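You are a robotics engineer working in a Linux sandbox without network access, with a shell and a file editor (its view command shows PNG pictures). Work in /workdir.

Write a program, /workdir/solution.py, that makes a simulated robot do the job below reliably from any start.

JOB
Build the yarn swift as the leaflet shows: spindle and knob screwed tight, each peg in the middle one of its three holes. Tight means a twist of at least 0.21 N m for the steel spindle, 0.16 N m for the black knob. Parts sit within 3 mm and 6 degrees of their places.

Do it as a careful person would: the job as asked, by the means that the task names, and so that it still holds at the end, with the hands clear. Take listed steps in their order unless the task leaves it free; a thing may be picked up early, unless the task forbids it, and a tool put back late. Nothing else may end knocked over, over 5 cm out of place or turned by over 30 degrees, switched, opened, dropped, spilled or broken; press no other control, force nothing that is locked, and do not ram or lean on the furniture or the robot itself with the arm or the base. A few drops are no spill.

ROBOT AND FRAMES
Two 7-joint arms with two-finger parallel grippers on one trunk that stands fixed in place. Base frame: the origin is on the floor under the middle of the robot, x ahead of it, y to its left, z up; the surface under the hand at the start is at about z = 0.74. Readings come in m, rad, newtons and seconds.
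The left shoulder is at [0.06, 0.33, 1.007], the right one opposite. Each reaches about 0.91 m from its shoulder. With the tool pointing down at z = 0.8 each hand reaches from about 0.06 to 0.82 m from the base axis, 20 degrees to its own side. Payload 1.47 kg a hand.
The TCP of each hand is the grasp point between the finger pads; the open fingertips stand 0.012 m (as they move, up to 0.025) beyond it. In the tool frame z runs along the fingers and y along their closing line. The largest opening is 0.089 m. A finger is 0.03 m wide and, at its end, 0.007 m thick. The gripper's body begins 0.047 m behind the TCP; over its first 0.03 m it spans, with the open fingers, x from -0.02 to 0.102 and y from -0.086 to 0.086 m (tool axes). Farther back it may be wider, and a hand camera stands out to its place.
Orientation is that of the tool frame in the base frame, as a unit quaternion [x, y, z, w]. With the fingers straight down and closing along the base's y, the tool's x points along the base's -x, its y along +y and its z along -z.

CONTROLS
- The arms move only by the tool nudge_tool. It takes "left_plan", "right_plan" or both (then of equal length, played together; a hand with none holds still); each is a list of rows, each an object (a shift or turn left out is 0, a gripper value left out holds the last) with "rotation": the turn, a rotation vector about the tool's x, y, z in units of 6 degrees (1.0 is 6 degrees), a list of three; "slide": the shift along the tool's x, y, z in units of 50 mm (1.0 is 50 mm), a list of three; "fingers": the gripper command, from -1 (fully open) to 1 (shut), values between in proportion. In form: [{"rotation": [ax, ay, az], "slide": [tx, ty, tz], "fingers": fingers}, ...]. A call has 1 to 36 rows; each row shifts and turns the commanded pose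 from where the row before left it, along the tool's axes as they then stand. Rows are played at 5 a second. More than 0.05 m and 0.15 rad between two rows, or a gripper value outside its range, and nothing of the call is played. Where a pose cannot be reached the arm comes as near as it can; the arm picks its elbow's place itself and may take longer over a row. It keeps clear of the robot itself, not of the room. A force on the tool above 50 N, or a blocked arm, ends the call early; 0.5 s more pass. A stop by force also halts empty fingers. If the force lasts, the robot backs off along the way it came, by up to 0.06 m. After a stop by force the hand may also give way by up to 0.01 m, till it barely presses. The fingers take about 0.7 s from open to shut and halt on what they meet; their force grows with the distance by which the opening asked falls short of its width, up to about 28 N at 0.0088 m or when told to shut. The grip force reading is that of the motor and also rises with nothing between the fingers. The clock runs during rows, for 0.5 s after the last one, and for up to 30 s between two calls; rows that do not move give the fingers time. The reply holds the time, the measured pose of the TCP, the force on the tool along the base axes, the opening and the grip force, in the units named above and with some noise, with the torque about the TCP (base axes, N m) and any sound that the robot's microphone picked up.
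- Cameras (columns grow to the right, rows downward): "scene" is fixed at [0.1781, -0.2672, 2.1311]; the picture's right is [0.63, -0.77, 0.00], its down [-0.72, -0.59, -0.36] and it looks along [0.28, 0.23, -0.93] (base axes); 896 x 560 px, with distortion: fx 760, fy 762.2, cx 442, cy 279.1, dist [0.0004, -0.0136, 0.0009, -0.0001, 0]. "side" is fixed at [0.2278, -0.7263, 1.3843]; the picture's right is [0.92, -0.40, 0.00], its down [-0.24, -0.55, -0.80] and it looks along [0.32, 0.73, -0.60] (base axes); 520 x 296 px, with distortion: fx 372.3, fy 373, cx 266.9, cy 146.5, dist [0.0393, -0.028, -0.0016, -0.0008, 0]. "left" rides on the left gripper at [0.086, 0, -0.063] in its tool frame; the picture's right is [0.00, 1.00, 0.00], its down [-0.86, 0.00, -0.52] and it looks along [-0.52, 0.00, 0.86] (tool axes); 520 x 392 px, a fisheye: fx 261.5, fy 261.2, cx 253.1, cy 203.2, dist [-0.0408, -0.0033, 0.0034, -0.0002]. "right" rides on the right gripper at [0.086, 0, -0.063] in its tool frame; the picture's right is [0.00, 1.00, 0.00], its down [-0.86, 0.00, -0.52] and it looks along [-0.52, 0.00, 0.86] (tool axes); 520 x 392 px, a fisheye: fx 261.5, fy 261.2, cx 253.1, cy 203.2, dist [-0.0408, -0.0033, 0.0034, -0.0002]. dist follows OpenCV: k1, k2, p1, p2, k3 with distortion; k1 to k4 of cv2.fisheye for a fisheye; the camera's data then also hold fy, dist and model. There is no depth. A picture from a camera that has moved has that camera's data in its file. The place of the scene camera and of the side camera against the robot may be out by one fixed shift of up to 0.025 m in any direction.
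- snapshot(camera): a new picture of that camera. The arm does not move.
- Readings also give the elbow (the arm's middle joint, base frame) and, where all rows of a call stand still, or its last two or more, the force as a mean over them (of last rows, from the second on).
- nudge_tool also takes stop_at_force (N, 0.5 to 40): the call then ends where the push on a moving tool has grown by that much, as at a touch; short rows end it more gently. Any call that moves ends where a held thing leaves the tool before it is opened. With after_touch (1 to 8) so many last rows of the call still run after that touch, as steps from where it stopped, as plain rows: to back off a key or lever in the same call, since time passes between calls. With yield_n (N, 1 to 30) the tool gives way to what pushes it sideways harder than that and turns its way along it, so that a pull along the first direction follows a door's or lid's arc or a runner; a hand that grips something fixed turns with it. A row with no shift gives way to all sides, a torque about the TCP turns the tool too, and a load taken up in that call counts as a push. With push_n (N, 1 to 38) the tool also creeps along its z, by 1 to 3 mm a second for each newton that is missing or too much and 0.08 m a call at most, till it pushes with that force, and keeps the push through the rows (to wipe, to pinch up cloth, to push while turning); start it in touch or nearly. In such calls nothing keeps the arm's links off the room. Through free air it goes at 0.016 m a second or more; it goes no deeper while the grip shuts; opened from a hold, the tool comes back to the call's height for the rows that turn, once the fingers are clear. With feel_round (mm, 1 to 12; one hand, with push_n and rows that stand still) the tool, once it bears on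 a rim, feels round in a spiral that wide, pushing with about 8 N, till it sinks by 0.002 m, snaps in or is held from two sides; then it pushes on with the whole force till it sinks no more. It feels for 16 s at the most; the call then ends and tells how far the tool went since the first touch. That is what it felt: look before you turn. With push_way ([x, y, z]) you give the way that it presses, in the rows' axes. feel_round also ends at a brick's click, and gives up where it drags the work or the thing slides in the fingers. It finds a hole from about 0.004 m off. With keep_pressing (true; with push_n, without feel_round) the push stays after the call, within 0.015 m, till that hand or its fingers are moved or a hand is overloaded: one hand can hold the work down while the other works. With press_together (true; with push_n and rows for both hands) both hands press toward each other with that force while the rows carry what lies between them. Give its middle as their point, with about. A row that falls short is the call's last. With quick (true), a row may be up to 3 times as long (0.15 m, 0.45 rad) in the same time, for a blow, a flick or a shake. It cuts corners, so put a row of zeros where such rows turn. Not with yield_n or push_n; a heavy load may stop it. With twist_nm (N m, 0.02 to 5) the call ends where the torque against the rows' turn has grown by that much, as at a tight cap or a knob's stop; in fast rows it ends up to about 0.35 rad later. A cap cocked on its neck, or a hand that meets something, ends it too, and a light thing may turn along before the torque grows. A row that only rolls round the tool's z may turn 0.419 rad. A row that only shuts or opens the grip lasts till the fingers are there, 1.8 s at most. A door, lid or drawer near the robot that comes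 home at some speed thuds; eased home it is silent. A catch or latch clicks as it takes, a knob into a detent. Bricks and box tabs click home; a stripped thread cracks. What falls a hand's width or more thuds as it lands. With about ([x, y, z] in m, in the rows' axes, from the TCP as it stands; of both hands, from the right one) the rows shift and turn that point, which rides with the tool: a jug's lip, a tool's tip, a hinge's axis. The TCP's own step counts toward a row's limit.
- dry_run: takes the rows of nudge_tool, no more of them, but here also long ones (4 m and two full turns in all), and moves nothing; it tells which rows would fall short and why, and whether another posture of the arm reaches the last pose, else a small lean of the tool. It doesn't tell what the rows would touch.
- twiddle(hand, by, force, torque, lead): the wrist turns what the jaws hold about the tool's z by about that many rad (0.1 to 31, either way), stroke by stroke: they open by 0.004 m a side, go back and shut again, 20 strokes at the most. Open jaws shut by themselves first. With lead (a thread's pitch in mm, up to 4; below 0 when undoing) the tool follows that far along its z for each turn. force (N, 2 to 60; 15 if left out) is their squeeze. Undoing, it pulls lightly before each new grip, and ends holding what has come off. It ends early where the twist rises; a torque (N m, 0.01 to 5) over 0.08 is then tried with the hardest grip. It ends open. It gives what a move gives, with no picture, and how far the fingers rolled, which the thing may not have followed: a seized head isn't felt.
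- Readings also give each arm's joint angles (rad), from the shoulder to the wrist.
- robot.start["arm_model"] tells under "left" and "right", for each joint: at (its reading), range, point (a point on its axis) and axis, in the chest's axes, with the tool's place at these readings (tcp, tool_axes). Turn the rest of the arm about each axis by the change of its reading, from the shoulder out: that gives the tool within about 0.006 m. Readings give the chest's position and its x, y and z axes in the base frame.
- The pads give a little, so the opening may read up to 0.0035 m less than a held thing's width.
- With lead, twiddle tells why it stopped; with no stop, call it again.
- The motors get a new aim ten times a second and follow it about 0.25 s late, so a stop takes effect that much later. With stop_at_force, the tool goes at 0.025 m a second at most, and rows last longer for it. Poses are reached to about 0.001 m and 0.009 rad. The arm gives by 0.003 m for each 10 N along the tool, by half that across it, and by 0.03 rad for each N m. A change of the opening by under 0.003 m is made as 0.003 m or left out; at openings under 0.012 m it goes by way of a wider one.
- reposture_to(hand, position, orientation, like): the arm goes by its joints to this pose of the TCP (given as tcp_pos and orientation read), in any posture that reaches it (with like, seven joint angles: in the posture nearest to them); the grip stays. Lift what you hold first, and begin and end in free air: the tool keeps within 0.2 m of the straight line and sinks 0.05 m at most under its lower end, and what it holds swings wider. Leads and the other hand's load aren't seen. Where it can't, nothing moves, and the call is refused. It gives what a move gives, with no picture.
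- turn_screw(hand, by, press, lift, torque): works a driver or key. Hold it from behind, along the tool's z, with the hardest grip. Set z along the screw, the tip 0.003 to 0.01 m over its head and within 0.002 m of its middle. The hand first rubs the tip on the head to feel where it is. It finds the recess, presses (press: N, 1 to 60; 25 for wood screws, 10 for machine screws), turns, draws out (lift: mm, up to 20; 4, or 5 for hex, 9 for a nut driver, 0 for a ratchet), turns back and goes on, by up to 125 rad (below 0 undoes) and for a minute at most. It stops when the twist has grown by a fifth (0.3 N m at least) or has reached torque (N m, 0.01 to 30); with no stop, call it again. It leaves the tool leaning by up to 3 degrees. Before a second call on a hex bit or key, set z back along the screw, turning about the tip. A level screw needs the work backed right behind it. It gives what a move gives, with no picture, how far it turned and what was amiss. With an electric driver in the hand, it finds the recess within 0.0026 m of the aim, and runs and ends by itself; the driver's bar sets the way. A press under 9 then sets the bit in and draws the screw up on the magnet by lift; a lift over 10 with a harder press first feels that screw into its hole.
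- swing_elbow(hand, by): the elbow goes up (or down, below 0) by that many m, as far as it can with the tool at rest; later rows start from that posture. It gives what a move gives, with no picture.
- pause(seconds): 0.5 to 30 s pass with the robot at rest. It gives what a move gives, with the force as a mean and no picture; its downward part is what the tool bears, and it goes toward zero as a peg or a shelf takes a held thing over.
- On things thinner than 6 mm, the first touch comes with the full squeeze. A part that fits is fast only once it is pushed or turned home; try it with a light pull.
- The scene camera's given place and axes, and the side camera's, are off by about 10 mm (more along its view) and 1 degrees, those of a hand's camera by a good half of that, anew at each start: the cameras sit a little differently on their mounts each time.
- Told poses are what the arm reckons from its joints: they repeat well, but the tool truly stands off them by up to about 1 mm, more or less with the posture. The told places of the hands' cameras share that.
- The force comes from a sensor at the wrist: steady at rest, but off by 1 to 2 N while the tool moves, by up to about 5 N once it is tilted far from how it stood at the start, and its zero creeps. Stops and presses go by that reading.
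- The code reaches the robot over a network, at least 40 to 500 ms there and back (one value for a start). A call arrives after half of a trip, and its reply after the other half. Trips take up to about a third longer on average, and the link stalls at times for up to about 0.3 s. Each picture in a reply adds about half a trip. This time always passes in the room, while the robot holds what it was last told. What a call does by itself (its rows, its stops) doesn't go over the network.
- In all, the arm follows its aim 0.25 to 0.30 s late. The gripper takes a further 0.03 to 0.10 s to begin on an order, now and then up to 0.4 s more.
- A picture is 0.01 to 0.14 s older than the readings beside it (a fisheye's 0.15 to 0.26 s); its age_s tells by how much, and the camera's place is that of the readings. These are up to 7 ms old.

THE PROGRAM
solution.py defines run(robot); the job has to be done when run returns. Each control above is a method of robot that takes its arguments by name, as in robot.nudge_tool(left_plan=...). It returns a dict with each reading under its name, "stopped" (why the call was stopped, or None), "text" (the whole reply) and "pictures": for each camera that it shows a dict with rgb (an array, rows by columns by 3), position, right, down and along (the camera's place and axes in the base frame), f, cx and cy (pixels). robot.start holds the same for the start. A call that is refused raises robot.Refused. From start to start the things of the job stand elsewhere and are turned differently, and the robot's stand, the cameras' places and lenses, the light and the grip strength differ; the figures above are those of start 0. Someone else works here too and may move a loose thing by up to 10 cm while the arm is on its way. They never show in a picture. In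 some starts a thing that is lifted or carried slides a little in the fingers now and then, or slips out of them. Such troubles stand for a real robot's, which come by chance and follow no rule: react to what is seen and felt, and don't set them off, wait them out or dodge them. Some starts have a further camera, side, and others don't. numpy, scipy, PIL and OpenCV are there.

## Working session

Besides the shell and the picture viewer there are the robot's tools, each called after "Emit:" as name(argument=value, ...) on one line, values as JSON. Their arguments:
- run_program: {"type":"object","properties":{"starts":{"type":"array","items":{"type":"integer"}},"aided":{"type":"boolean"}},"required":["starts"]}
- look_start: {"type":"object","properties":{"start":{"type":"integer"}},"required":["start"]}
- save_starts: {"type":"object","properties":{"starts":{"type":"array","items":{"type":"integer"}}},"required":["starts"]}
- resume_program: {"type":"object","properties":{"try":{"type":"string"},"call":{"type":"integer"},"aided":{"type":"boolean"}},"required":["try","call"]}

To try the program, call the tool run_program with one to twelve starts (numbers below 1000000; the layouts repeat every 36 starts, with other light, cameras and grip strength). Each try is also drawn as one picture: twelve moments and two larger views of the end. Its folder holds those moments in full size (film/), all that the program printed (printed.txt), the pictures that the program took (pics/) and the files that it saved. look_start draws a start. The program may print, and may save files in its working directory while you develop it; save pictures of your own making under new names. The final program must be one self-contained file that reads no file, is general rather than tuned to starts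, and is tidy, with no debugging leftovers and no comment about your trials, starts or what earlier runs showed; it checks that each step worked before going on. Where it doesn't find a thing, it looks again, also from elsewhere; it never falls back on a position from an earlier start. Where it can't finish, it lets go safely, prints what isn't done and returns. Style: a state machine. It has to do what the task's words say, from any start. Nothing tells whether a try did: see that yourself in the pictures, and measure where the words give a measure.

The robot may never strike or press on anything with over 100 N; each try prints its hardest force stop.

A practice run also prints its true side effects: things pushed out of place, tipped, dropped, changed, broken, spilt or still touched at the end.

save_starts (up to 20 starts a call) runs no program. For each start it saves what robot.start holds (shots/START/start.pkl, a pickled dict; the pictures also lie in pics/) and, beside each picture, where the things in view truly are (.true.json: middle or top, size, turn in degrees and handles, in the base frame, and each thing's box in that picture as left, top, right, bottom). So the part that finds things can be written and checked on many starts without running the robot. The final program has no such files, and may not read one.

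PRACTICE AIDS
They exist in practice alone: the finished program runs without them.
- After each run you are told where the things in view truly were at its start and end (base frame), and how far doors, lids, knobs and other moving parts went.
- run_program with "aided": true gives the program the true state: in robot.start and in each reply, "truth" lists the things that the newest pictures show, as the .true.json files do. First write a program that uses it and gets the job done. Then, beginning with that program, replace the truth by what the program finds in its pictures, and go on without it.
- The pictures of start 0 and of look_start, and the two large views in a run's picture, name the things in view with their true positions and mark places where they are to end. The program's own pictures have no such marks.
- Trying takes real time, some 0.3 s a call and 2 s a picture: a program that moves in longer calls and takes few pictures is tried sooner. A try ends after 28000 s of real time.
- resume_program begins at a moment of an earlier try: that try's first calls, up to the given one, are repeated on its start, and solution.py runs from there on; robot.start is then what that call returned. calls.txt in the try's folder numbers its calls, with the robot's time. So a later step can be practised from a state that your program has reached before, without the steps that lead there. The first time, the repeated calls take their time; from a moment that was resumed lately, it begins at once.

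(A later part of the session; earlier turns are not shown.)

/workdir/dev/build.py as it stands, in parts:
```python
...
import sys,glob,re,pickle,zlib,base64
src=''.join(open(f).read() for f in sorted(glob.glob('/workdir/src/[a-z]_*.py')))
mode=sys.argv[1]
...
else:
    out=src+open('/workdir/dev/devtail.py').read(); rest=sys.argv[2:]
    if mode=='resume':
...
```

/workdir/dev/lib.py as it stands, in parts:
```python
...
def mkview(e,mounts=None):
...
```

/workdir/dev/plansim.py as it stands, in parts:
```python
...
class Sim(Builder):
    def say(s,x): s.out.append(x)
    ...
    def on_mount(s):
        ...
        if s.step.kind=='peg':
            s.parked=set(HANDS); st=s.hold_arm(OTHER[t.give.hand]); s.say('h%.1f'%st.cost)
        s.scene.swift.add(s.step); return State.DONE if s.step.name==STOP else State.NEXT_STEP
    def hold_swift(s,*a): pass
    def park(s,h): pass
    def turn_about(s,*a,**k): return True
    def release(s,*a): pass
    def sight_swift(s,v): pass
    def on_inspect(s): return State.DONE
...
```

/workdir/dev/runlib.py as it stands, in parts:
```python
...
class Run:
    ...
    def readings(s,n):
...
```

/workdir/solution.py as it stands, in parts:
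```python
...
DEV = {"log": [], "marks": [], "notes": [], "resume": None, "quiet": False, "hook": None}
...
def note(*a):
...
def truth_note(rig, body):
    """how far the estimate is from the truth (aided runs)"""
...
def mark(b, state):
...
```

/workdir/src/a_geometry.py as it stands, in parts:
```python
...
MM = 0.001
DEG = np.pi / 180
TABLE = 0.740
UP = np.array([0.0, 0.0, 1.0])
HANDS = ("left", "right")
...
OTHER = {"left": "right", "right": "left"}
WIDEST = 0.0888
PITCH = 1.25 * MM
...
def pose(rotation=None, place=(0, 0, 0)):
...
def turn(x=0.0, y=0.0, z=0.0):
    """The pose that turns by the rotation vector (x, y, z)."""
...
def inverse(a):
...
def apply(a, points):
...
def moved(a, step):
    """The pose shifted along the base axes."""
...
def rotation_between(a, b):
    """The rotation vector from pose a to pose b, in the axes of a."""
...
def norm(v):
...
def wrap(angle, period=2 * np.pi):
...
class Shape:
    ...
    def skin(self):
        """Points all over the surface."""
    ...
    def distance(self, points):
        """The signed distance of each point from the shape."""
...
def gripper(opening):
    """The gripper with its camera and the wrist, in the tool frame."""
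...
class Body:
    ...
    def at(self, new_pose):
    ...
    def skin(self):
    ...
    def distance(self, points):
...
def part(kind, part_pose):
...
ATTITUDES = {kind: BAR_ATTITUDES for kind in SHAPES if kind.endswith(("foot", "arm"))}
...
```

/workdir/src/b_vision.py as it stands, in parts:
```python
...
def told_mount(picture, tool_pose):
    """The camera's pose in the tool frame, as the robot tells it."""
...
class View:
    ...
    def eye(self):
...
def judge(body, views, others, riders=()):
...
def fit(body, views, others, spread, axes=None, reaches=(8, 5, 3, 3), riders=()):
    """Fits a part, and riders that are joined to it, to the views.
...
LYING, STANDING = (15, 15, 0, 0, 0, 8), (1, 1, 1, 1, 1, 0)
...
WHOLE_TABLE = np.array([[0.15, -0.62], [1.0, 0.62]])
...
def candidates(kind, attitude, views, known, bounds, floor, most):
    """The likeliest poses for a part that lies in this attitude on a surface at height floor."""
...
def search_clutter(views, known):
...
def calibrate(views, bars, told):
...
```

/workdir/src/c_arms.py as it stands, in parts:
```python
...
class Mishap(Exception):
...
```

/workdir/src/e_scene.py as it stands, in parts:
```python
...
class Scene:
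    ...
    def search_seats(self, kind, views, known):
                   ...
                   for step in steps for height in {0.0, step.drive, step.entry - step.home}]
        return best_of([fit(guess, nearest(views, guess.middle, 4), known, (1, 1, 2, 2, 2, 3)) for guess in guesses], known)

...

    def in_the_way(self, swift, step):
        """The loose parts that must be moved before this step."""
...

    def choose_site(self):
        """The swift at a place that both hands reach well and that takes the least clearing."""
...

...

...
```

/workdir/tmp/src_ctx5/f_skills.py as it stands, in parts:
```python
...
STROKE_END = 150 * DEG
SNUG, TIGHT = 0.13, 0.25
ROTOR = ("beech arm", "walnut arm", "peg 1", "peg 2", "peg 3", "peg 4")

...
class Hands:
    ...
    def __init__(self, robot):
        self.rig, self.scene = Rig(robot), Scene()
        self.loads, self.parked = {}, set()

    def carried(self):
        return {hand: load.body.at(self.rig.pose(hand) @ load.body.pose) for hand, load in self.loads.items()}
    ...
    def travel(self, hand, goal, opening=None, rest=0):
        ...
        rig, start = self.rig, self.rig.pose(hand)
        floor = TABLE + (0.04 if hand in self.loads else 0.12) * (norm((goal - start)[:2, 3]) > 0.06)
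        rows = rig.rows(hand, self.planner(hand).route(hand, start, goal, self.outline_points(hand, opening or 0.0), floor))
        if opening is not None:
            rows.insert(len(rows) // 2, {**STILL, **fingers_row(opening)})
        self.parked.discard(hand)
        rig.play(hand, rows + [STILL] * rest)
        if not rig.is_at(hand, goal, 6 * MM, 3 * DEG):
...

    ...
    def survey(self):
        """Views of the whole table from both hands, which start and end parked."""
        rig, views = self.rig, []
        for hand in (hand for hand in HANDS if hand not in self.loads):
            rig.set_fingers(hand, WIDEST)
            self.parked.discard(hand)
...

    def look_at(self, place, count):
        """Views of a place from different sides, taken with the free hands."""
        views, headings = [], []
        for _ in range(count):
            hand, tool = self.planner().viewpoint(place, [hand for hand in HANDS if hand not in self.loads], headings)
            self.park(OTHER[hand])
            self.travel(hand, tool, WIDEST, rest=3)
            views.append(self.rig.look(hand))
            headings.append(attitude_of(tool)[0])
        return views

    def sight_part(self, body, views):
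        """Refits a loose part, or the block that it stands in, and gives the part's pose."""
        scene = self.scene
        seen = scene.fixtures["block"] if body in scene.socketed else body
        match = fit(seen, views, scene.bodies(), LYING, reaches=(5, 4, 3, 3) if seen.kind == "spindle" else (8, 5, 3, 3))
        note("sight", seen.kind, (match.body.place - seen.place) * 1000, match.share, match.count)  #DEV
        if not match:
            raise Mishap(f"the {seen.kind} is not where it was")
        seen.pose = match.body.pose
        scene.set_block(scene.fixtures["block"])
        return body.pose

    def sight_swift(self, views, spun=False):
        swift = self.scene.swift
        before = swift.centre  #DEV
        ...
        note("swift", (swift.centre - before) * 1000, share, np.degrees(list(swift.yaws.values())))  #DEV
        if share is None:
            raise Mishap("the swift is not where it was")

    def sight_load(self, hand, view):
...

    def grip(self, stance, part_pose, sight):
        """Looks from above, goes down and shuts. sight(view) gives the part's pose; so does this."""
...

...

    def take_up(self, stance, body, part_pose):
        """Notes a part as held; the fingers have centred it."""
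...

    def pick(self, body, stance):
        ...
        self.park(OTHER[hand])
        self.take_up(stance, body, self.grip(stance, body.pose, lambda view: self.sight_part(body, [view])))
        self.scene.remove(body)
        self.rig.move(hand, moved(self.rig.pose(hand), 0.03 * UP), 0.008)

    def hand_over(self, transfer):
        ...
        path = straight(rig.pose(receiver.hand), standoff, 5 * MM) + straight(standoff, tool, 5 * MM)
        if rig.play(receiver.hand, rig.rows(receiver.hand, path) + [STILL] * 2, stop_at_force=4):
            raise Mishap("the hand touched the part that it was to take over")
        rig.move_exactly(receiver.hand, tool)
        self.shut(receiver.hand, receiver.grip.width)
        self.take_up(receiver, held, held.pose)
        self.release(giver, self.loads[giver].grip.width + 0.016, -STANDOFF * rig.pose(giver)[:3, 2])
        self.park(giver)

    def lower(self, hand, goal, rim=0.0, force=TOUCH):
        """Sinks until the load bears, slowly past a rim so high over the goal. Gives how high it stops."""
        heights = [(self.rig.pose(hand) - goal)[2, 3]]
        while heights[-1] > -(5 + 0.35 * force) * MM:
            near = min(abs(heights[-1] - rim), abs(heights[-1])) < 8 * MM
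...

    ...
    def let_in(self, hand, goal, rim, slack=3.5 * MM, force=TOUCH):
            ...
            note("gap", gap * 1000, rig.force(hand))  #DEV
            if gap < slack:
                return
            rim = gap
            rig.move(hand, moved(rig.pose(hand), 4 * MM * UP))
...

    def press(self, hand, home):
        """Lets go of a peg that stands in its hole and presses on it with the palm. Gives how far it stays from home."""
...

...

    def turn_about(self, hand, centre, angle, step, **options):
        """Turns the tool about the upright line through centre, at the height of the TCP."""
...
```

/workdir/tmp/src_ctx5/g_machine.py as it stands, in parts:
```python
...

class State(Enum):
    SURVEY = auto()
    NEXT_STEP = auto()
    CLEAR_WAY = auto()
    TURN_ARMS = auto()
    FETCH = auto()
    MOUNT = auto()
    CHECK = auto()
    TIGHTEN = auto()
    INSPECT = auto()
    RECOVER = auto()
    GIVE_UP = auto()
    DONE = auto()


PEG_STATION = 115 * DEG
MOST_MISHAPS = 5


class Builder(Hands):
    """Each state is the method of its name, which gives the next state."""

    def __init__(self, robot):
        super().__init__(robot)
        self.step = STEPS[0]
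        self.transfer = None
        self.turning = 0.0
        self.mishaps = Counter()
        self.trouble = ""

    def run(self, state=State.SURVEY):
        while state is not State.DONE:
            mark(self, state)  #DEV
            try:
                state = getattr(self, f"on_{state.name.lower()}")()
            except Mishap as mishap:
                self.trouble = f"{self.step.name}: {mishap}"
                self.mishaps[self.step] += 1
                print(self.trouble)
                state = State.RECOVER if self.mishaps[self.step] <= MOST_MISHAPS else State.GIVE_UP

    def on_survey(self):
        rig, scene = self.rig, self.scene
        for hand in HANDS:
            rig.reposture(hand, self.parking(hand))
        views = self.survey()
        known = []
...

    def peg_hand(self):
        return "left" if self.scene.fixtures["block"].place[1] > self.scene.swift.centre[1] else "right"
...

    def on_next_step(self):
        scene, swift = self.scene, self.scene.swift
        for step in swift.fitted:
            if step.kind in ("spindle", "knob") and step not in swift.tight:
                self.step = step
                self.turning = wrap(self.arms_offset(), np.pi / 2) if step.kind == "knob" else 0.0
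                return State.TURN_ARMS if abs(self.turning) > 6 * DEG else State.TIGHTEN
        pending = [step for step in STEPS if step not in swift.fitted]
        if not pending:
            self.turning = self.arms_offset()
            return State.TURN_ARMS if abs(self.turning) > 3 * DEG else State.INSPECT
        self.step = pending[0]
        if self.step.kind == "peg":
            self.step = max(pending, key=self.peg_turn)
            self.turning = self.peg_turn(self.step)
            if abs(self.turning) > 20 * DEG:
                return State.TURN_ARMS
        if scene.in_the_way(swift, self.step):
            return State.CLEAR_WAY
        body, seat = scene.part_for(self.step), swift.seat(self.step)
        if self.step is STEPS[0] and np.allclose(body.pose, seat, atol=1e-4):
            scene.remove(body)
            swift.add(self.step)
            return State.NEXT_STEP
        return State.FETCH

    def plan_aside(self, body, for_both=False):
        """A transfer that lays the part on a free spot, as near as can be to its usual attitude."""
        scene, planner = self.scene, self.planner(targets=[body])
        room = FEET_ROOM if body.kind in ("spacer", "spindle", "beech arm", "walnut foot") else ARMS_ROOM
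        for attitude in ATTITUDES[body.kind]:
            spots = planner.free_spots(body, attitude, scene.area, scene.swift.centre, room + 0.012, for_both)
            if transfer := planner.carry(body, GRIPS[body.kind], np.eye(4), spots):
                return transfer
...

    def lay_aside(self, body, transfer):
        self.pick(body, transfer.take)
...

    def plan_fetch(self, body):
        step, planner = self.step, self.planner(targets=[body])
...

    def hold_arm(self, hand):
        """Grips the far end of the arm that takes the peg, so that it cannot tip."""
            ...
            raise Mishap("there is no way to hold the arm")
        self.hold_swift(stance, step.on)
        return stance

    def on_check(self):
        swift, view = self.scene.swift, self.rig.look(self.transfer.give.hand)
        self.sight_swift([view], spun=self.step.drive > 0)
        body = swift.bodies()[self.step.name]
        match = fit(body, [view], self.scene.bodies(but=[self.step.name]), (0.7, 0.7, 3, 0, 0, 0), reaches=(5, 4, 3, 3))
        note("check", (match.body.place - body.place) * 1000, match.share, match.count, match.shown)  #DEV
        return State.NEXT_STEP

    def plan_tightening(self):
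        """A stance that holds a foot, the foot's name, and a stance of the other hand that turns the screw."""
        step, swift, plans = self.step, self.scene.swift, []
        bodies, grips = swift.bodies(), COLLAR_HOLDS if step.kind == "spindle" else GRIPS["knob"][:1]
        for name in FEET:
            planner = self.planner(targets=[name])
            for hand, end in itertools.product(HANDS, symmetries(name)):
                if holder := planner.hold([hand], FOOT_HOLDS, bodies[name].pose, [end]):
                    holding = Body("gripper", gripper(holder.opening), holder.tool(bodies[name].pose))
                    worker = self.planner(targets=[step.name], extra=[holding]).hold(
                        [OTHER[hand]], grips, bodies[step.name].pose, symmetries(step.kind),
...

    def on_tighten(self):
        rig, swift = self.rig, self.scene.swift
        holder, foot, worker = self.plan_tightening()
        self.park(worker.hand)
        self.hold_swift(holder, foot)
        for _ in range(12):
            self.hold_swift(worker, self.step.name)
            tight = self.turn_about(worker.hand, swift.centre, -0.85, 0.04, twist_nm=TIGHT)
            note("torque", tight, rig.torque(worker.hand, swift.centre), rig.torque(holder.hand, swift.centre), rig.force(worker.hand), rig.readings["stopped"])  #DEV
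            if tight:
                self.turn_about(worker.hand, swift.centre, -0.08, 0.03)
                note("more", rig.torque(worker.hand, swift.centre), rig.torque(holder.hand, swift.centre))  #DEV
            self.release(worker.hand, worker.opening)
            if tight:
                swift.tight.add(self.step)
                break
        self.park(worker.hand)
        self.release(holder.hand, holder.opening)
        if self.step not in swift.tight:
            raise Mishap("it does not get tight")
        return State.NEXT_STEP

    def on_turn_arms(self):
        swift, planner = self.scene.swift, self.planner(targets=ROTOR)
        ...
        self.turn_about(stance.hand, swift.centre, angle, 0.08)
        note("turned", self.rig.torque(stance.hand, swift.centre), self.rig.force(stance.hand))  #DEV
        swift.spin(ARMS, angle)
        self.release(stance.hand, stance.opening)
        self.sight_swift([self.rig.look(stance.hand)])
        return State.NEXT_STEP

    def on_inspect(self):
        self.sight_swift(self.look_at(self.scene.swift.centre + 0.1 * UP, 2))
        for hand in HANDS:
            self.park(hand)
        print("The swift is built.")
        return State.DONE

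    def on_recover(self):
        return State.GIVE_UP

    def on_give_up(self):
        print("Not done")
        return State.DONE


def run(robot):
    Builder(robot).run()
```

```bash
cd /workdir && cat > dev/sub.py <<'E'
def sub(path, old, new, count=1):
    s=open(path).read(); assert s.count(old)>=1, (path, old[:60]); open(path,'w').write(s.replace(old,new,count))
def between(path, a, b, new):
    """replace from the line starting with a up to (not incl.) b"""
    s=open(path).read(); i=s.index(a); j=s.index(b,i+1) if b else len(s); open(path,'w').write(s[:i]+new+s[j:])
G,V,A,P,S,K,M=['/workdir/src/'+n for n in ('a_geometry.py','b_vision.py','c_arms.py','d_plan.py','e_scene.py','f_skills.py','g_machine.py')]
E
python3 - <<'E'
import sys; sys.path.insert(0,'/workdir/dev')
from sub import *
sub(S,"(1, 1, 2, 2, 2, 3)) for guess in guesses], known)","(1, 1, 2, 2, 2, 3)) for guess in guesses], self.loose)")
sub(K,"SNUG, TIGHT = 0.13, 0.25\n","SNUG, TORQUE_MARGIN = 0.13, 0.05\n")
sub(K,'''        self.loads, self.parked = {}, set()
''','''        self.loads, self.parked = {}, set()
        self.openings = dict.fromkeys(HANDS, WIDEST)
''')
sub(K,'''        floor = TABLE + (0.04 if hand in self.loads else 0.12) * (norm((goal - start)[:2, 3]) > 0.06)
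''','''        low = hand in self.loads and not self.scene.missing(list(self.carried().values()))
        floor = TABLE + (0.04 if low else 0.12) * (norm((goal - start)[:2, 3]) > 0.06)
''')
sub(K,'''            rows.insert(len(rows) // 2, {**STILL, **fingers_row(opening)})
''','''            rows.insert(len(rows) // 2, {**STILL, **fingers_row(opening)})
            self.openings[hand] = opening
''')
sub(K,'''        for hand in (hand for hand in HANDS if hand not in self.loads):
            rig.set_fingers''','''        for hand in HANDS:
            rig.set_fingers''')
sub(K,'''        """Views of the whole table from both hands, which start and end parked."""''','''        """Views of the whole table from both hands, which start and end empty and parked."""''')
between(K,"    def look_at(","    def sight_swift(",'''    def look_at(self, place, count):
        """Yields views of a place from different sides. A hand with a load looks past it, so as not to carry it far."""
        headings, hands = [], list(self.loads) or HANDS
        for _ in range(count):
            opening = None if self.loads else WIDEST
            hand, tool = self.planner().viewpoint(place, hands, self.outline_points(hands[0], opening or 0.0), headings)
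            self.park(OTHER[hand])
            self.travel(hand, tool, opening, rest=3)
            headings.append(attitude_of(tool)[0])
            yield self.rig.look(hand, self.carried().values())

    def sight_part(self, body, view):
        """Refits a loose part, or the block that it stands in, and gives the part's pose."""
        scene = self.scene
        seen = scene.fixtures["block"] if body in scene.socketed else body
        match = fit(seen, [view], scene.bodies(), LYING, reaches=(5, 4, 3, 3) if seen.kind == "spindle" else (8, 5, 3, 3))
        truth_note(self.rig, match.body)  #DEV
        note("sight", seen.kind, (match.body.place - seen.place) * 1000, match.share, match.count)  #DEV
        if not match:
            scene.remove(seen)
            raise Mishap(f"the {seen.kind} is not where it was")
        scene.move(seen, match.body.pose)
        return body.pose

''')
sub(K,'''        if share is None:
            raise Mishap''','''        if share is None:
            swift.lost = True
            raise Mishap''')
between(K,"    def grip(self, stance","    def take_up(",'''    def reach(self, stance, part_pose, sight):
        """Looks from above and goes down around a part. sight(view) gives the part's pose; so does this."""
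        rig, hand, tool = self.rig, stance.hand, stance.tool(part_pose)
        hover = max(HOVER, self.planner(hand).bare.rise(apply(tool, gripper(stance.opening).skin)) + 0.016)
        self.travel(hand, moved(tool, hover * UP), stance.opening, rest=3)
        part_pose = sight(rig.look(hand))
        tool = stance.tool(part_pose)
        above = moved(tool, hover * UP)
        if rig.play(hand, rig.rows(hand, [above] + straight(above, tool, 5 * MM)) + [STILL] * 2, stop_at_force=4):
            raise Mishap("the hand touched something on its way down")
        if not rig.is_at(hand, tool, 0.8 * MM, 1 * DEG):
            rig.move(hand, tool, rest=2)
        return part_pose

    def release(self, hand, opening=None, way=0.06 * UP):
        """Opens, unless told otherwise as wide as the hand came, and draws back."""
        rig = self.rig
        self.loads.pop(hand, None)
        path = straight(rig.pose(hand), moved(rig.pose(hand), way), 0.015)
        rig.play(hand, [fingers_row(opening or self.openings[hand])] + rig.rows(hand, path) + [STILL] * 3)

    def back_off(self, hand):
        """Rises clear of the work. Only a part that comes along freely stays in the hand."""
        rig = self.rig
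        if hand in self.loads and rig.opening(hand) > self.loads[hand].grip.width - 4.5 * MM:
            rise = self.planner(hand).bare.rise(apply(rig.pose(hand), self.outline_points(hand)), 2)
            if not rig.move(hand, moved(rig.pose(hand), max(rise + 0.01, 0.0) * UP), 4 * MM, stop_at_force=6):
                return
        self.release(hand)

''')
sub(K,'''        self.take_up(stance, body, self.grip(stance, body.pose, lambda view: self.sight_part(body, [view])))
        self.scene.remove(body)
''','''        part_pose = self.reach(stance, body.pose, lambda view: self.sight_part(body, view))
        self.scene.remove(body)
        self.shut(hand, stance.grip.width)
        self.take_up(stance, body, part_pose)
''')
sub(K,'''        if rig.play(receiver.hand, rig.rows(receiver.hand, path) + [STILL] * 2, stop_at_force=4):
            raise Mishap("the hand touched the part that it was to take over")
        rig.move_exactly(receiver.hand, tool)
        self.shut(receiver.hand, receiver.grip.width)
''','''        try:
            if rig.play(receiver.hand, rig.rows(receiver.hand, path) + [STILL] * 2, stop_at_force=4):
                raise Mishap("the hand touched the part that it was to take over")
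            rig.move_exactly(receiver.hand, tool)
            self.shut(receiver.hand, receiver.grip.width)
        except Mishap:
            self.release(receiver.hand, way=(standoff - rig.pose(receiver.hand))[:3, 3])
            raise
''')
sub(K,"-(5 + 0.35 * force) * MM","-(4 + 0.65 * force) * MM")
sub(K,'''            if gap < slack:
                return
''','''            if gap < -4 * MM:
                raise Mishap("it meets nothing at its place")
            if gap < slack:
                return
''')
between(K,"    def press(self","    def turn_about(",'''    def upright_grip(self, hand):
        """The tool's pose for holding the load, where it is now, as it was first gripped."""
        return self.carried()[hand].pose @ self.loads[hand].grip.tool

    def press(self, hand, seat):
        """Takes a peg that stands in its hole by the neck and pushes it home with the palm. Gives the gap that is left."""
        rig, tool = self.rig, self.upright_grip(hand)
        peg = self.loads.pop(hand).body.at(seat)
        home = moved(tool, (apply(peg.pose, peg.shape.corners)[:, 2].max() - PALM - tool[2, 3]) * UP)
        rig.play(hand, [fingers_row(0.024)] + rig.rows(hand, straight(rig.pose(hand), tool, 5 * MM)))
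        gap = self.lower(hand, home, 0.008)
        note("touch", gap * 1000, rig.force(hand))  #DEV
        rig.set_fingers(hand, 0.0)
        for force in (13, 22, 35):
            self.lower(hand, home, force=force)
            note("press", force, (rig.pose(hand) - home)[:3, 3] * 1000, rig.force(hand), rig.force(OTHER[hand]))  #DEV
            gap = self.lower(hand, home)
            note("touch", gap * 1000, rig.force(hand))  #DEV
            if gap < 1.0 * MM:
                break
        return gap

    def screw_in(self, hand, step):
        """Runs the load down its thread, stroke by stroke, until it bears."""
        rig, arm, width = self.rig, self.rig.arms[hand], self.loads[hand].grip.width
        start, centre = self.upright_grip(hand), self.carried()[hand].place
        needed, turned = step.drive / PITCH * 2 * np.pi + 1.0, arm.twist(start) + STROKE_END
        seated = self.turn_about(hand, centre, -turned, ROW_TURN, push_n=3, twist_nm=SNUG)
        for stroke in itertools.count():
            note("stroke", turned, (rig.pose(hand) - start)[:3, 3] * 1000, rig.force(hand), rig.readings[f"{hand}_moment"][2], seated)  #DEV
            if stroke == 1 and not rig.move(hand, moved(rig.pose(hand), 4 * MM * UP), 0.7 * MM, stop_at_force=1.8):
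                raise Mishap("its thread has not caught")
            if stroke >= 1 and (seated or turned > needed - 0.5):
                return
            regrip = arm.upright(start[:3, 3] - turned / needed * step.drive * UP, arm.twist(rig.pose(hand)))
            rig.play(hand, [fingers_row(width + 0.012)] + rig.rows(hand, straight(rig.pose(hand), regrip, 5 * MM))
                     + rig.roll_rows(arm.twist(regrip) - STROKE_END) + [STILL, fingers_row(0.0)])
            self.loads[hand].body.pose = inverse(self.loads[hand].grip.tool)
            angle = min(arm.twist(rig.pose(hand)) + STROKE_END, needed - turned)
            seated = rig.play(hand, rig.roll_rows(angle), push_n=3, twist_nm=SNUG)
            turned += angle

    def reach_swift(self, stance, name):
        """Goes down around a fitted part."""
        def sight(view):
            self.sight_swift([view])
            return self.scene.swift.bodies()[name].pose

        self.reach(stance, self.scene.swift.bodies()[name].pose, sight)

    def hold_swift(self, stance, name):
        self.reach_swift(stance, name)
        self.shut(stance.hand, stance.grip.width)

    def tighten(self, stance, step):
        """Turns a screw on by one stroke, in small steps once it bears. Gives the most torque that it held."""
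        rig, hand = self.rig, stance.hand
        self.reach_swift(stance, step.name)
        centre, start, held = self.scene.swift.centre, rig.pose(hand), 0.0
        zero = rig.torque(hand, centre)
        self.shut(hand, stance.grip.width)
        if self.turn_about(hand, centre, -0.7, 0.04, twist_nm=SNUG) or rig.torque(hand, centre) - zero > SNUG:
            for _ in range(10):
                self.turn_about(hand, centre, -0.03, ROW_TURN)
                now = rig.torque(hand, centre) - zero
                note("torque", now, zero, np.degrees(norm(rotation_between(start, rig.pose(hand)))), rig.readings[f"{OTHER[hand]}_moment"][2])  #DEV
                held = max(held, now)
                if held > step.torque + TORQUE_MARGIN:
                    break
        self.release(hand)
        return held

''')
sub(K,"centre, start, held = self.scene.swift.centre, rig.pose(hand), 0.0\n","centre, held = self.scene.swift.centre, 0.0\n        start = rig.pose(hand)  #DEV\n")

# ---------------- machine
between(M,"class State(Enum)","    def peg_hand(",'''class State(Enum):
    SURVEY = auto()
    NEXT_STEP = auto()
    CLEAR_WAY = auto()
    TURN_ARMS = auto()
    FETCH = auto()
    HAND_OVER = auto()
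    MOUNT = auto()
    CHECK = auto()
    TIGHTEN = auto()
    INSPECT = auto()
    RECOVER = auto()
    SEARCH = auto()
    SET_DOWN = auto()
    GIVE_UP = auto()
    DONE = auto()


PEG_STATION = 115 * DEG
MOST_MISHAPS = 6


class Builder(Hands):
    """Each state is the method of its name, which gives the next state."""

    def __init__(self, robot):
        super().__init__(robot)
        self.step = STEPS[0]
        self.transfer = None
        self.turning = 0.0
        self.mishaps = Counter()
        self.interrupted = State.SURVEY
        self.trouble_spot = self.scene.area_middle()

    def run(self, state=State.SURVEY):
        while state is not State.DONE:
            mark(self, state)  #DEV
            try:
                state = getattr(self, f"on_{state.name.lower()}")()
            except Mishap as mishap:
                print(f"{self.step.name}: {mishap}")
                note("MISHAP", mishap)  #DEV
                self.mishaps[self.step] += 1
                if state not in (State.RECOVER, State.SEARCH):
                    self.interrupted = state
                state = State.RECOVER if self.mishaps[self.step] <= MOST_MISHAPS else State.GIVE_UP

    def on_survey(self):
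        rig, self.scene = self.rig, Scene()
        for hand in HANDS:
            rig.reposture(hand, self.parking(hand))
        views, bars = self.survey(), []
        for kind in BARS:
            bars += [part(kind, guess) for guess in candidates(kind, np.eye(4), views, bars, WHOLE_TABLE, TABLE, 1)]
        rig.mounts = calibrate(views, bars, rig.mounts)
        self.scene.loose = [body for body in bars if judge(body, views, bars)]
        if not self.find_all(views):
            return State.GIVE_UP
        self.scene.lay_out(views)
        return State.NEXT_STEP

    def further_views(self):
        """Yields more and more views: of the trouble spot, of the whole table, then of its parts from close by."""
        yield list(self.look_at(self.trouble_spot, 2))
        if self.loads:
            self.on_set_down()
        for hand in HANDS:
            self.park(hand)
        yield self.survey()
        places = [body.middle for body in self.scene.fixtures.values() if body.kind == "block"]
        for place in places + [np.array([x, y, TABLE + 0.04]) for x in (0.62, 0.4) for y in (-0.25, 0.0, 0.25)]:
            yield list(self.look_at(place, 2))

    def find_all(self, views):
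        """Takes stock, and looks from elsewhere as long as something is missing. True if nothing is."""
        for more in itertools.chain([[]], self.further_views()):
            views += more
            missing = self.scene.take_stock(views, list(self.carried().values()))
            note("missing", missing)  #DEV
            if not missing:
                return True
        print("Not found: " + ", ".join(missing))
        return False

''')
between(M,"    def on_next_step(","    def plan_aside(",'''    def on_next_step(self):
        scene, swift = self.scene, self.scene.swift
        for step in swift.fitted:
            if step.torque and step not in swift.tight:
                self.step = step
                self.turning = wrap(self.arms_offset(), np.pi / 2) if step.kind == "knob" else 0.0
                return State.TURN_ARMS if abs(self.turning) > 6 * DEG else State.TIGHTEN
        pending = swift.pending()
        if not pending:
            self.turning = self.arms_offset()
            return State.TURN_ARMS if abs(self.turning) > 3 * DEG else State.INSPECT
        for step in pending if pending[0].kind == "peg" else pending[:1]:
            if body := scene.seated(step):
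                scene.remove(body)
                swift.add(step)
                return State.NEXT_STEP
        self.step = pending[0]
        if self.step.kind == "peg":
            self.step = max(pending, key=self.peg_turn)
            self.turning = self.peg_turn(self.step)
            if abs(self.turning) > 20 * DEG:
                return State.TURN_ARMS
        return State.CLEAR_WAY if scene.in_the_way(swift, self.step) else State.FETCH

    def free_spots(self, planner, body, for_both):
        """Yields poses on free spots for each of the part's attitudes, the usual one first."""
        room = FEET_ROOM if body.kind in ("spacer", "spindle", "beech arm", "walnut foot") else ARMS_ROOM
        for attitude in ATTITUDES[body.kind]:
            yield planner.free_spots(body, attitude, self.scene.area, self.scene.swift.centre, room + 0.012, for_both)

''')
between(M,"    def plan_aside(","    def lay_aside(",'''    def plan_aside(self, body, for_both=False):
        """A transfer that lays the part on a free spot, as near as can be to its usual attitude."""
        planner = self.planner(targets=[body])
        transfers = (planner.carry(body, GRIPS[body.kind], np.eye(4), spots) for spots in self.free_spots(planner, body, for_both))
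        return next(filter(None, transfers), None)

''')
between(M,"    def plan_fetch(","    def hold_arm(",'''    def mounting(self):
        """The pose at which the step's part is let go or begins to turn, and what the hand must be able to do there."""
        step = self.step
        options = {"rise": step.entry - step.home + 0.03}
        if step.torque:
            options["sequel"] = lambda tool: [tool @ turn(z=angle) for angle in np.arange(0.5, 4.1, 0.5)]
        return moved(self.scene.swift.seat(step), step.drive * UP * bool(step.torque)), options

    def plan_fetch(self, body):
        planner, (seat, options) = self.planner(targets=[body]), self.mounting()
        grips = [grip for grip in GRIPS[body.kind] if grip.mounts]
        hands = [self.peg_hand()] if body.kind == "peg" else HANDS
        return (planner.carry(body, grips, seat, symmetries(body.kind), hands, **options)
                or planner.hand_over(body, grips, seat, symmetries(body.kind), hands, **options))

    def on_fetch(self):
        body = self.scene.part_for(self.step)
        self.transfer = transfer = self.plan_fetch(body)
        if transfer is None:
            if transfer := self.plan_aside(body, for_both=True):
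                note("regrasp", body.kind, transfer.take.hand, transfer.cost, transfer.give.variant[:2, 3])  #DEV
                self.lay_aside(body, transfer)
                return State.NEXT_STEP
            raise Mishap(f"there is no way to grip the {body.kind}")
        note("plan", transfer.take.hand, transfer.give.hand, transfer.take.cost, transfer.take.grip.cost, transfer.give.cost, transfer.take.opening * 1000)  #DEV
        self.pick(body, transfer.take)
        return State.HAND_OVER if transfer.receiver else State.MOUNT

    def on_hand_over(self):
        self.hand_over(self.transfer)
        return State.MOUNT

    def on_mount(self):
        step, swift, hand = self.step, self.scene.swift, self.transfer.give.hand
        seat, options = self.mounting()
        give = self.planner(hand).stance(hand, self.loads[hand].grip, seat, symmetries(step.kind), False, **options)
        if give is None:
            raise Mishap("the hand cannot take it to its place")
        if step is STEPS[0]:
            self.put_down(give, seat)
            swift.add(step)
        elif step.kind == "peg":
            self.hold_arm(OTHER[hand])
            self.let_in(hand, self.line_up(hand, step, give.variant), step.drive, step.drive - 2.5 * MM, 8)
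            swift.add(step, step.drive)
            swift.add(step, self.press(hand, swift.seat(step)))
            self.release(hand, 0.04, 0.09 * UP)
            self.release(OTHER[hand])
        else:
            home = self.line_up(hand, step, give.variant)
            self.let_in(hand, moved(home, step.drive * UP), step.entry - step.home - step.drive)
            if step.torque:
                self.screw_in(hand, step)
            swift.add(step)
            self.release(hand, give.opening)
        return State.CHECK

''')
sub(M,'''        self.hold_swift(stance, step.on)
        return stance
''','''        self.hold_swift(stance, step.on)
''')
between(M,"    def on_check(","    def plan_tightening(",'''    def on_check(self):
        view = self.rig.look(self.transfer.give.hand)
        self.sight_swift([view], spun=bool(self.step.torque))
        self.confirm(self.step, [view])
        return State.NEXT_STEP

    def confirm(self, step, views):
        """Makes sure that a fitted part is at its place."""
        swift = self.scene.swift
        body = swift.bodies()[step.name]
        match = fit(body, views, self.scene.bodies(but=[step.name]), (0.7, 0.7, 3, 0, 0, 0), reaches=(5, 4, 3, 3))
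        truth_note(self.rig, body)  #DEV
        note("check", step.name, (match.body.place - body.place) * 1000, match.share, match.count, match.shown)  #DEV
        if match.refuted:
            del swift.fitted[step]
            raise Mishap(f"the {step.name} is not at its place")

''')
between(M,"    def on_tighten(","    def on_turn_arms(",'''    def on_tighten(self):
        holder, foot, worker = self.plan_tightening()
        self.park(worker.hand)
        self.hold_swift(holder, foot)
        torques = []
        while len(torques) < 12 and not self.is_tight(torques):
            torques.append(self.tighten(worker, self.step))
        self.park(worker.hand)
        self.release(holder.hand)
        if not self.is_tight(torques):
            raise Mishap("it does not get tight")
        print(f"{self.step.name}: tightened with {max(torques):.2f} N m")
        self.scene.swift.tight.add(self.step)
        return State.NEXT_STEP

    def is_tight(self, torques):
        """Whether the strokes held the torque with a margin, or held it twice where the fingers slip before that."""
        spare = np.array(torques) - self.step.torque
        return (spare > TORQUE_MARGIN).any() or (spare > 0.01).sum() >= 2

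''')
sub(M,'''        note("turned", self.rig.torque(stance.hand, swift.centre), self.rig.force(stance.hand))  #DEV
''','''        note("turned", self.rig.force(stance.hand))  #DEV
''')
sub(M,'''        self.release(stance.hand, stance.opening)
        self.sight_swift([self''','''        self.release(stance.hand)
        self.sight_swift([self''')
between(M,"    def on_inspect(","def run(robot)",'''    def on_inspect(self):
        views = list(self.look_at(self.scene.swift.centre + 0.1 * UP, 2))
        self.sight_swift(views)
        for step in STEPS[-5:]:
            self.confirm(step, views)
        self.park_both()
        self.report()
        return State.DONE

    def park_both(self):
        for hand in sorted(HANDS, key=lambda hand: -self.rig.pose(hand)[2, 3]):
            self.park(hand)

    def free_hands(self):
        """Lifts a load out of the work, then lets go of whatever else is held."""
        for hand in sorted(set(HANDS) - self.parked, key=lambda hand: hand not in self.loads):
            self.back_off(hand)

    def on_recover(self):
        busy = list(self.loads) or set(HANDS) - self.parked or HANDS
        x, y, _ = np.mean([self.rig.pose(hand)[:3, 3] for hand in busy], 0)
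        self.trouble_spot = np.array([x, y, TABLE + 0.04])
        self.free_hands()
        return State.SURVEY if self.interrupted is State.SURVEY else State.SEARCH

    def on_search(self):
        if not self.find_all(list(self.look_at(self.trouble_spot, 2))):
            return State.GIVE_UP
        if not self.scene.swift.fitted:
            self.scene.swift = self.scene.choose_site() if not self.loads else self.scene.swift
        if not self.loads:
            return State.NEXT_STEP
        again = self.interrupted in (State.HAND_OVER, State.MOUNT) and self.mishaps[self.step] % 3
        return self.interrupted if again else State.SET_DOWN

    def on_set_down(self):
        """Lays the load on a free spot: as it usually lies if the hand can, else as it is held."""
        (hand, load), = self.loads.items()
        body, planner = self.carried()[hand], self.planner(hand)
        grip = Grip(inverse(load.body.pose), load.grip.width, 0.0, False)
        as_held = planner.free_spots(body, pose(body.pose[:3, :3]), self.scene.area, self.scene.swift.centre, ARMS_ROOM, True)
        for spots in itertools.chain(self.free_spots(planner, body, True), [as_held]):
            if stance := planner.stance(hand, grip, np.eye(4), spots, False):
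                self.scene.loose.append(self.put_down(stance, np.eye(4)))
                return State.NEXT_STEP
        raise Mishap(f"there is no room to lay the {body.kind} down")

    def on_give_up(self):
        for action in (self.free_hands, lambda: self.loads and self.on_set_down(), self.park_both):
            try:
                action()
            except Mishap as mishap:
                print(f"while letting go: {mishap}")
        self.report()
        return State.DONE

    def report(self):
        swift = self.scene.swift or Swift(None, 0.0)
        undone = [f"{step.name} not fitted" for step in swift.pending()]
        undone += [f"{step.name} not tight" for step in swift.fitted if step.torque and step not in swift.tight]
        undone += [f"{step.name} not home" for step, gap in swift.fitted.items() if gap > 3 * MM]
        undone += ["the finished swift not found again"] * swift.lost
        print("Not done: " + "; ".join(undone) if undone else "The swift is built.")


''')
sub(M,'''        for hand in HANDS:
            self.park(hand)
        yield self.survey()''','''        self.park_both()
        yield self.survey()''')
sub(M,'''        if not self.scene.swift.fitted:
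            self.scene.swift = self.scene.choose_site() if not self.loads else self.scene.swift
        if not self.loads:
            return State.NEXT_STEP
''','''        if not self.loads:
            if not self.scene.swift.fitted:
                self.scene.swift = self.scene.choose_site()
            return State.NEXT_STEP
''')
sub(M,"self.scene.area_middle()","np.r_[self.scene.area.mean(0), TABLE + 0.04]")
sub(S,'''    def in_the_way(self''','''    def seated(self, step):
        """A part that is taken for loose but lies at the step's seat, or None."""
        seat = part(step.kind, self.swift.seat(step))
        return next((body for body in self.loose if body.kind == step.kind and seat.distance(body.skin()).max() < 3 * MM), None)

    def in_the_way(self''')
sub(S,'''    def choose_site(self''','''    def lay_out(self, views):
        """Notes what else stands on the table and how far the parts are spread, and chooses the site."""
        self.clutter = search_clutter(views, self.bodies())
        points = np.vstack([self.area] + [body.skin()[:, :2] for body in self.loose])
        self.area = np.array([points.min(0), points.max(0)])
        self.swift = self.choose_site()
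        note("site", self.swift.centre, np.degrees(self.swift.yaws["beech foot"]))  #DEV

    def choose_site(self''')
E
python3 dev/build.py dev && python3 -m pyflakes solution.py 2>/dev/null | head; grep -n "set_block\|\.grip(" src/*.py dev/plansim.py
```

```text
2390 lines
dev/plansim.py:26:    sc.socketed={part('peg',np.eye(4)):s for s in PEG_SOCKETS}; sc.loose+=sc.socketed; sc.set_block(sc.fixtures['block'])
```

```bash
cd /workdir/dev && cat > t31.py <<'E'
from lib import *
C=pickle.load(open('/workdir/tmp/cal014.pkl','rb')); KK=pickle.load(open('/workdir/tmp/known014.pkl','rb'))
for d in sorted(glob.glob('/workdir/runs/014_*')):
    L=pickle.load(open(d+'/log.pkl','rb')); t0=time.time()
    E=[e for e in L if e[0]=='survey']; views=[mkview(e) for e in E]; told={e[1]:told_mount(e[2],tool(e[3],e[1])) for e in E}; bars=[]
    for kind in BARS: bars+=[part(kind,g) for g in candidates(kind,np.eye(4),views,bars,WHOLE_TABLE,TABLE,1)]
    calibrate(views,bars,told); sc=Scene(); sh=[judge(b,views,bars).share for b in bars]; sc.loose=[b for b in bars if judge(b,views,bars)]
    miss=sc.take_stock(views,[]); K=[part(*k) for k in KK[d]]
    err=max(min(norm(k.middle-b.middle) for k in K if k.kind==b.kind) for b in sc.bodies())
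    print(d[-7:],np.round(sh,2),miss,'maxdiff %.1f'%(err*1000),'%.1fs'%(time.time()-t0),flush=True)
E
python3 t31.py
sed -i "s/sc.set_block(sc.fixtures\['block'\])/sc.move(sc.fixtures['block'],sc.fixtures['block'].pose)/" plansim.py
python3 - <<'E'
import sys; sys.path.insert(0,'/workdir/dev')
from sub import *
p='/workdir/dev/plansim.py'
sub(p,"s.parked=set(HANDS); st=s.hold_arm(OTHER[t.give.hand]); s.say('h%.1f'%st.cost)","s.parked=set(HANDS); s.hold_arm(OTHER[t.give.hand])")
sub(p,"    def park(s,h): pass\n","    def park(s,h): pass\n    def tighten(s,*a): return 1.0\n    def on_recover(s): return State.DONE\n")
E
python3 plansim.py 0 3
```

```text
_start0 [0.84 0.86 0.95 0.82] [] maxdiff 1.3 11.7s
start11 [0.83 0.86 0.98 0.85] [] maxdiff 1.5 11.7s
start12 [0.93 0.92 0.98 0.88] [] maxdiff 0.5 11.3s
_start2 [0.86 0.9  0.95 0.86] [] maxdiff 0.6 10.9s
start20 [0.98 0.99 0.98 0.95] [] maxdiff 1.4 11.0s
start22 [0.84 0.89 0.93 0.91] [] maxdiff 0.6 10.2s
start25 [0.83 0.87 0.97 0.88] [] maxdiff 1.4 11.1s
start31 [0.98 0.95 0.97 0.91] [] maxdiff 0.9 11.7s
start33 [0.95 0.84 0.96 0.83] [] maxdiff 0.6 11.6s
start34 [0.88 0.97 0.98 0.93] [] maxdiff 0.8 11.1s
_start7 [0.81 0.85 0.96 0.93] [] maxdiff 1.0 11.7s
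_start8 [0.97 0.95 0.95 0.92] ['peg'] maxdiff 0.6 12.9s
spindle: tightened with 1.00 N m
knob: tightened with 1.00 N m
0 [0.49 0.03] ASIDE(walnut arm 2.2 g0) befo:l2.7 wafo:r4.2 g12 o46 c2.0 H0.81 sp:r7.5 sp:r3.1 lori:l6.3 bear:l3.2 waar:l3.0 upri:r3.7 kn:r4.4 pe4:l2.9 pe1:l2.3 pe2:l2.3 pe3:l2.3 | T 4.16 3; T 3.96 7; beech left 1.64 -90.00; walnut left 1.64 -90.00; beech left 1.64 -90.00; walnut left 1.74 -90.00 9s
spindle: tightened with 1.00 N m
knob: tightened with 1.00 N m
3 [ 0.52 -0.02] ASIDE(beech arm 2.1 g0) befo:r2.9 wafo:r3.9 g4 o59 c2.5 H0.81 sp:r6.0 sp:r4.2 lori:r3.2 bear:l2.3 waar:r2.6 upri:r3.4 ASIDE(knob 6.0 g131) kn:l4.2 pe1:l3.2 pe2:l2.6 pe3:l2.5 pe4:l2.6 | T 3.98 2; T 5.92 6; walnut left 1.49 -75.00; beech left 1.78 -90.00; walnut left 1.78 -90.00; beech left 1.88 -105.00 30s
```

```bash
cd /workdir && python3 - <<'E'
import sys; sys.path.insert(0,'/workdir/dev')
from sub import *
between(M,"    def further_views(","    def find_all(",'''    def further_views(self):
        """Yields more and more views: of the likely places, of the whole table, then of its parts from close by."""
        scene = self.scene
        if self.trouble_spot is not None:
            yield list(self.look_at(self.trouble_spot, 2))
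        if self.loads:
            self.on_set_down()
        if "block" in scene.fixtures and {"peg", "spindle"} & set(scene.missing([])):
            yield list(self.look_at(scene.fixtures["block"].middle + 0.04 * UP, 2))
        self.park_both()
        yield self.survey()
        for x, y in itertools.product((0.62, 0.4), (-0.25, 0.0, 0.25)):
            yield list(self.look_at(np.array([x, y, TABLE + 0.04]), 2))

''')
sub(M,"np.r_[self.scene.area.mean(0), TABLE + 0.04]","None")
E
python3 dev/build.py dev
```

```text
2393 lines
```

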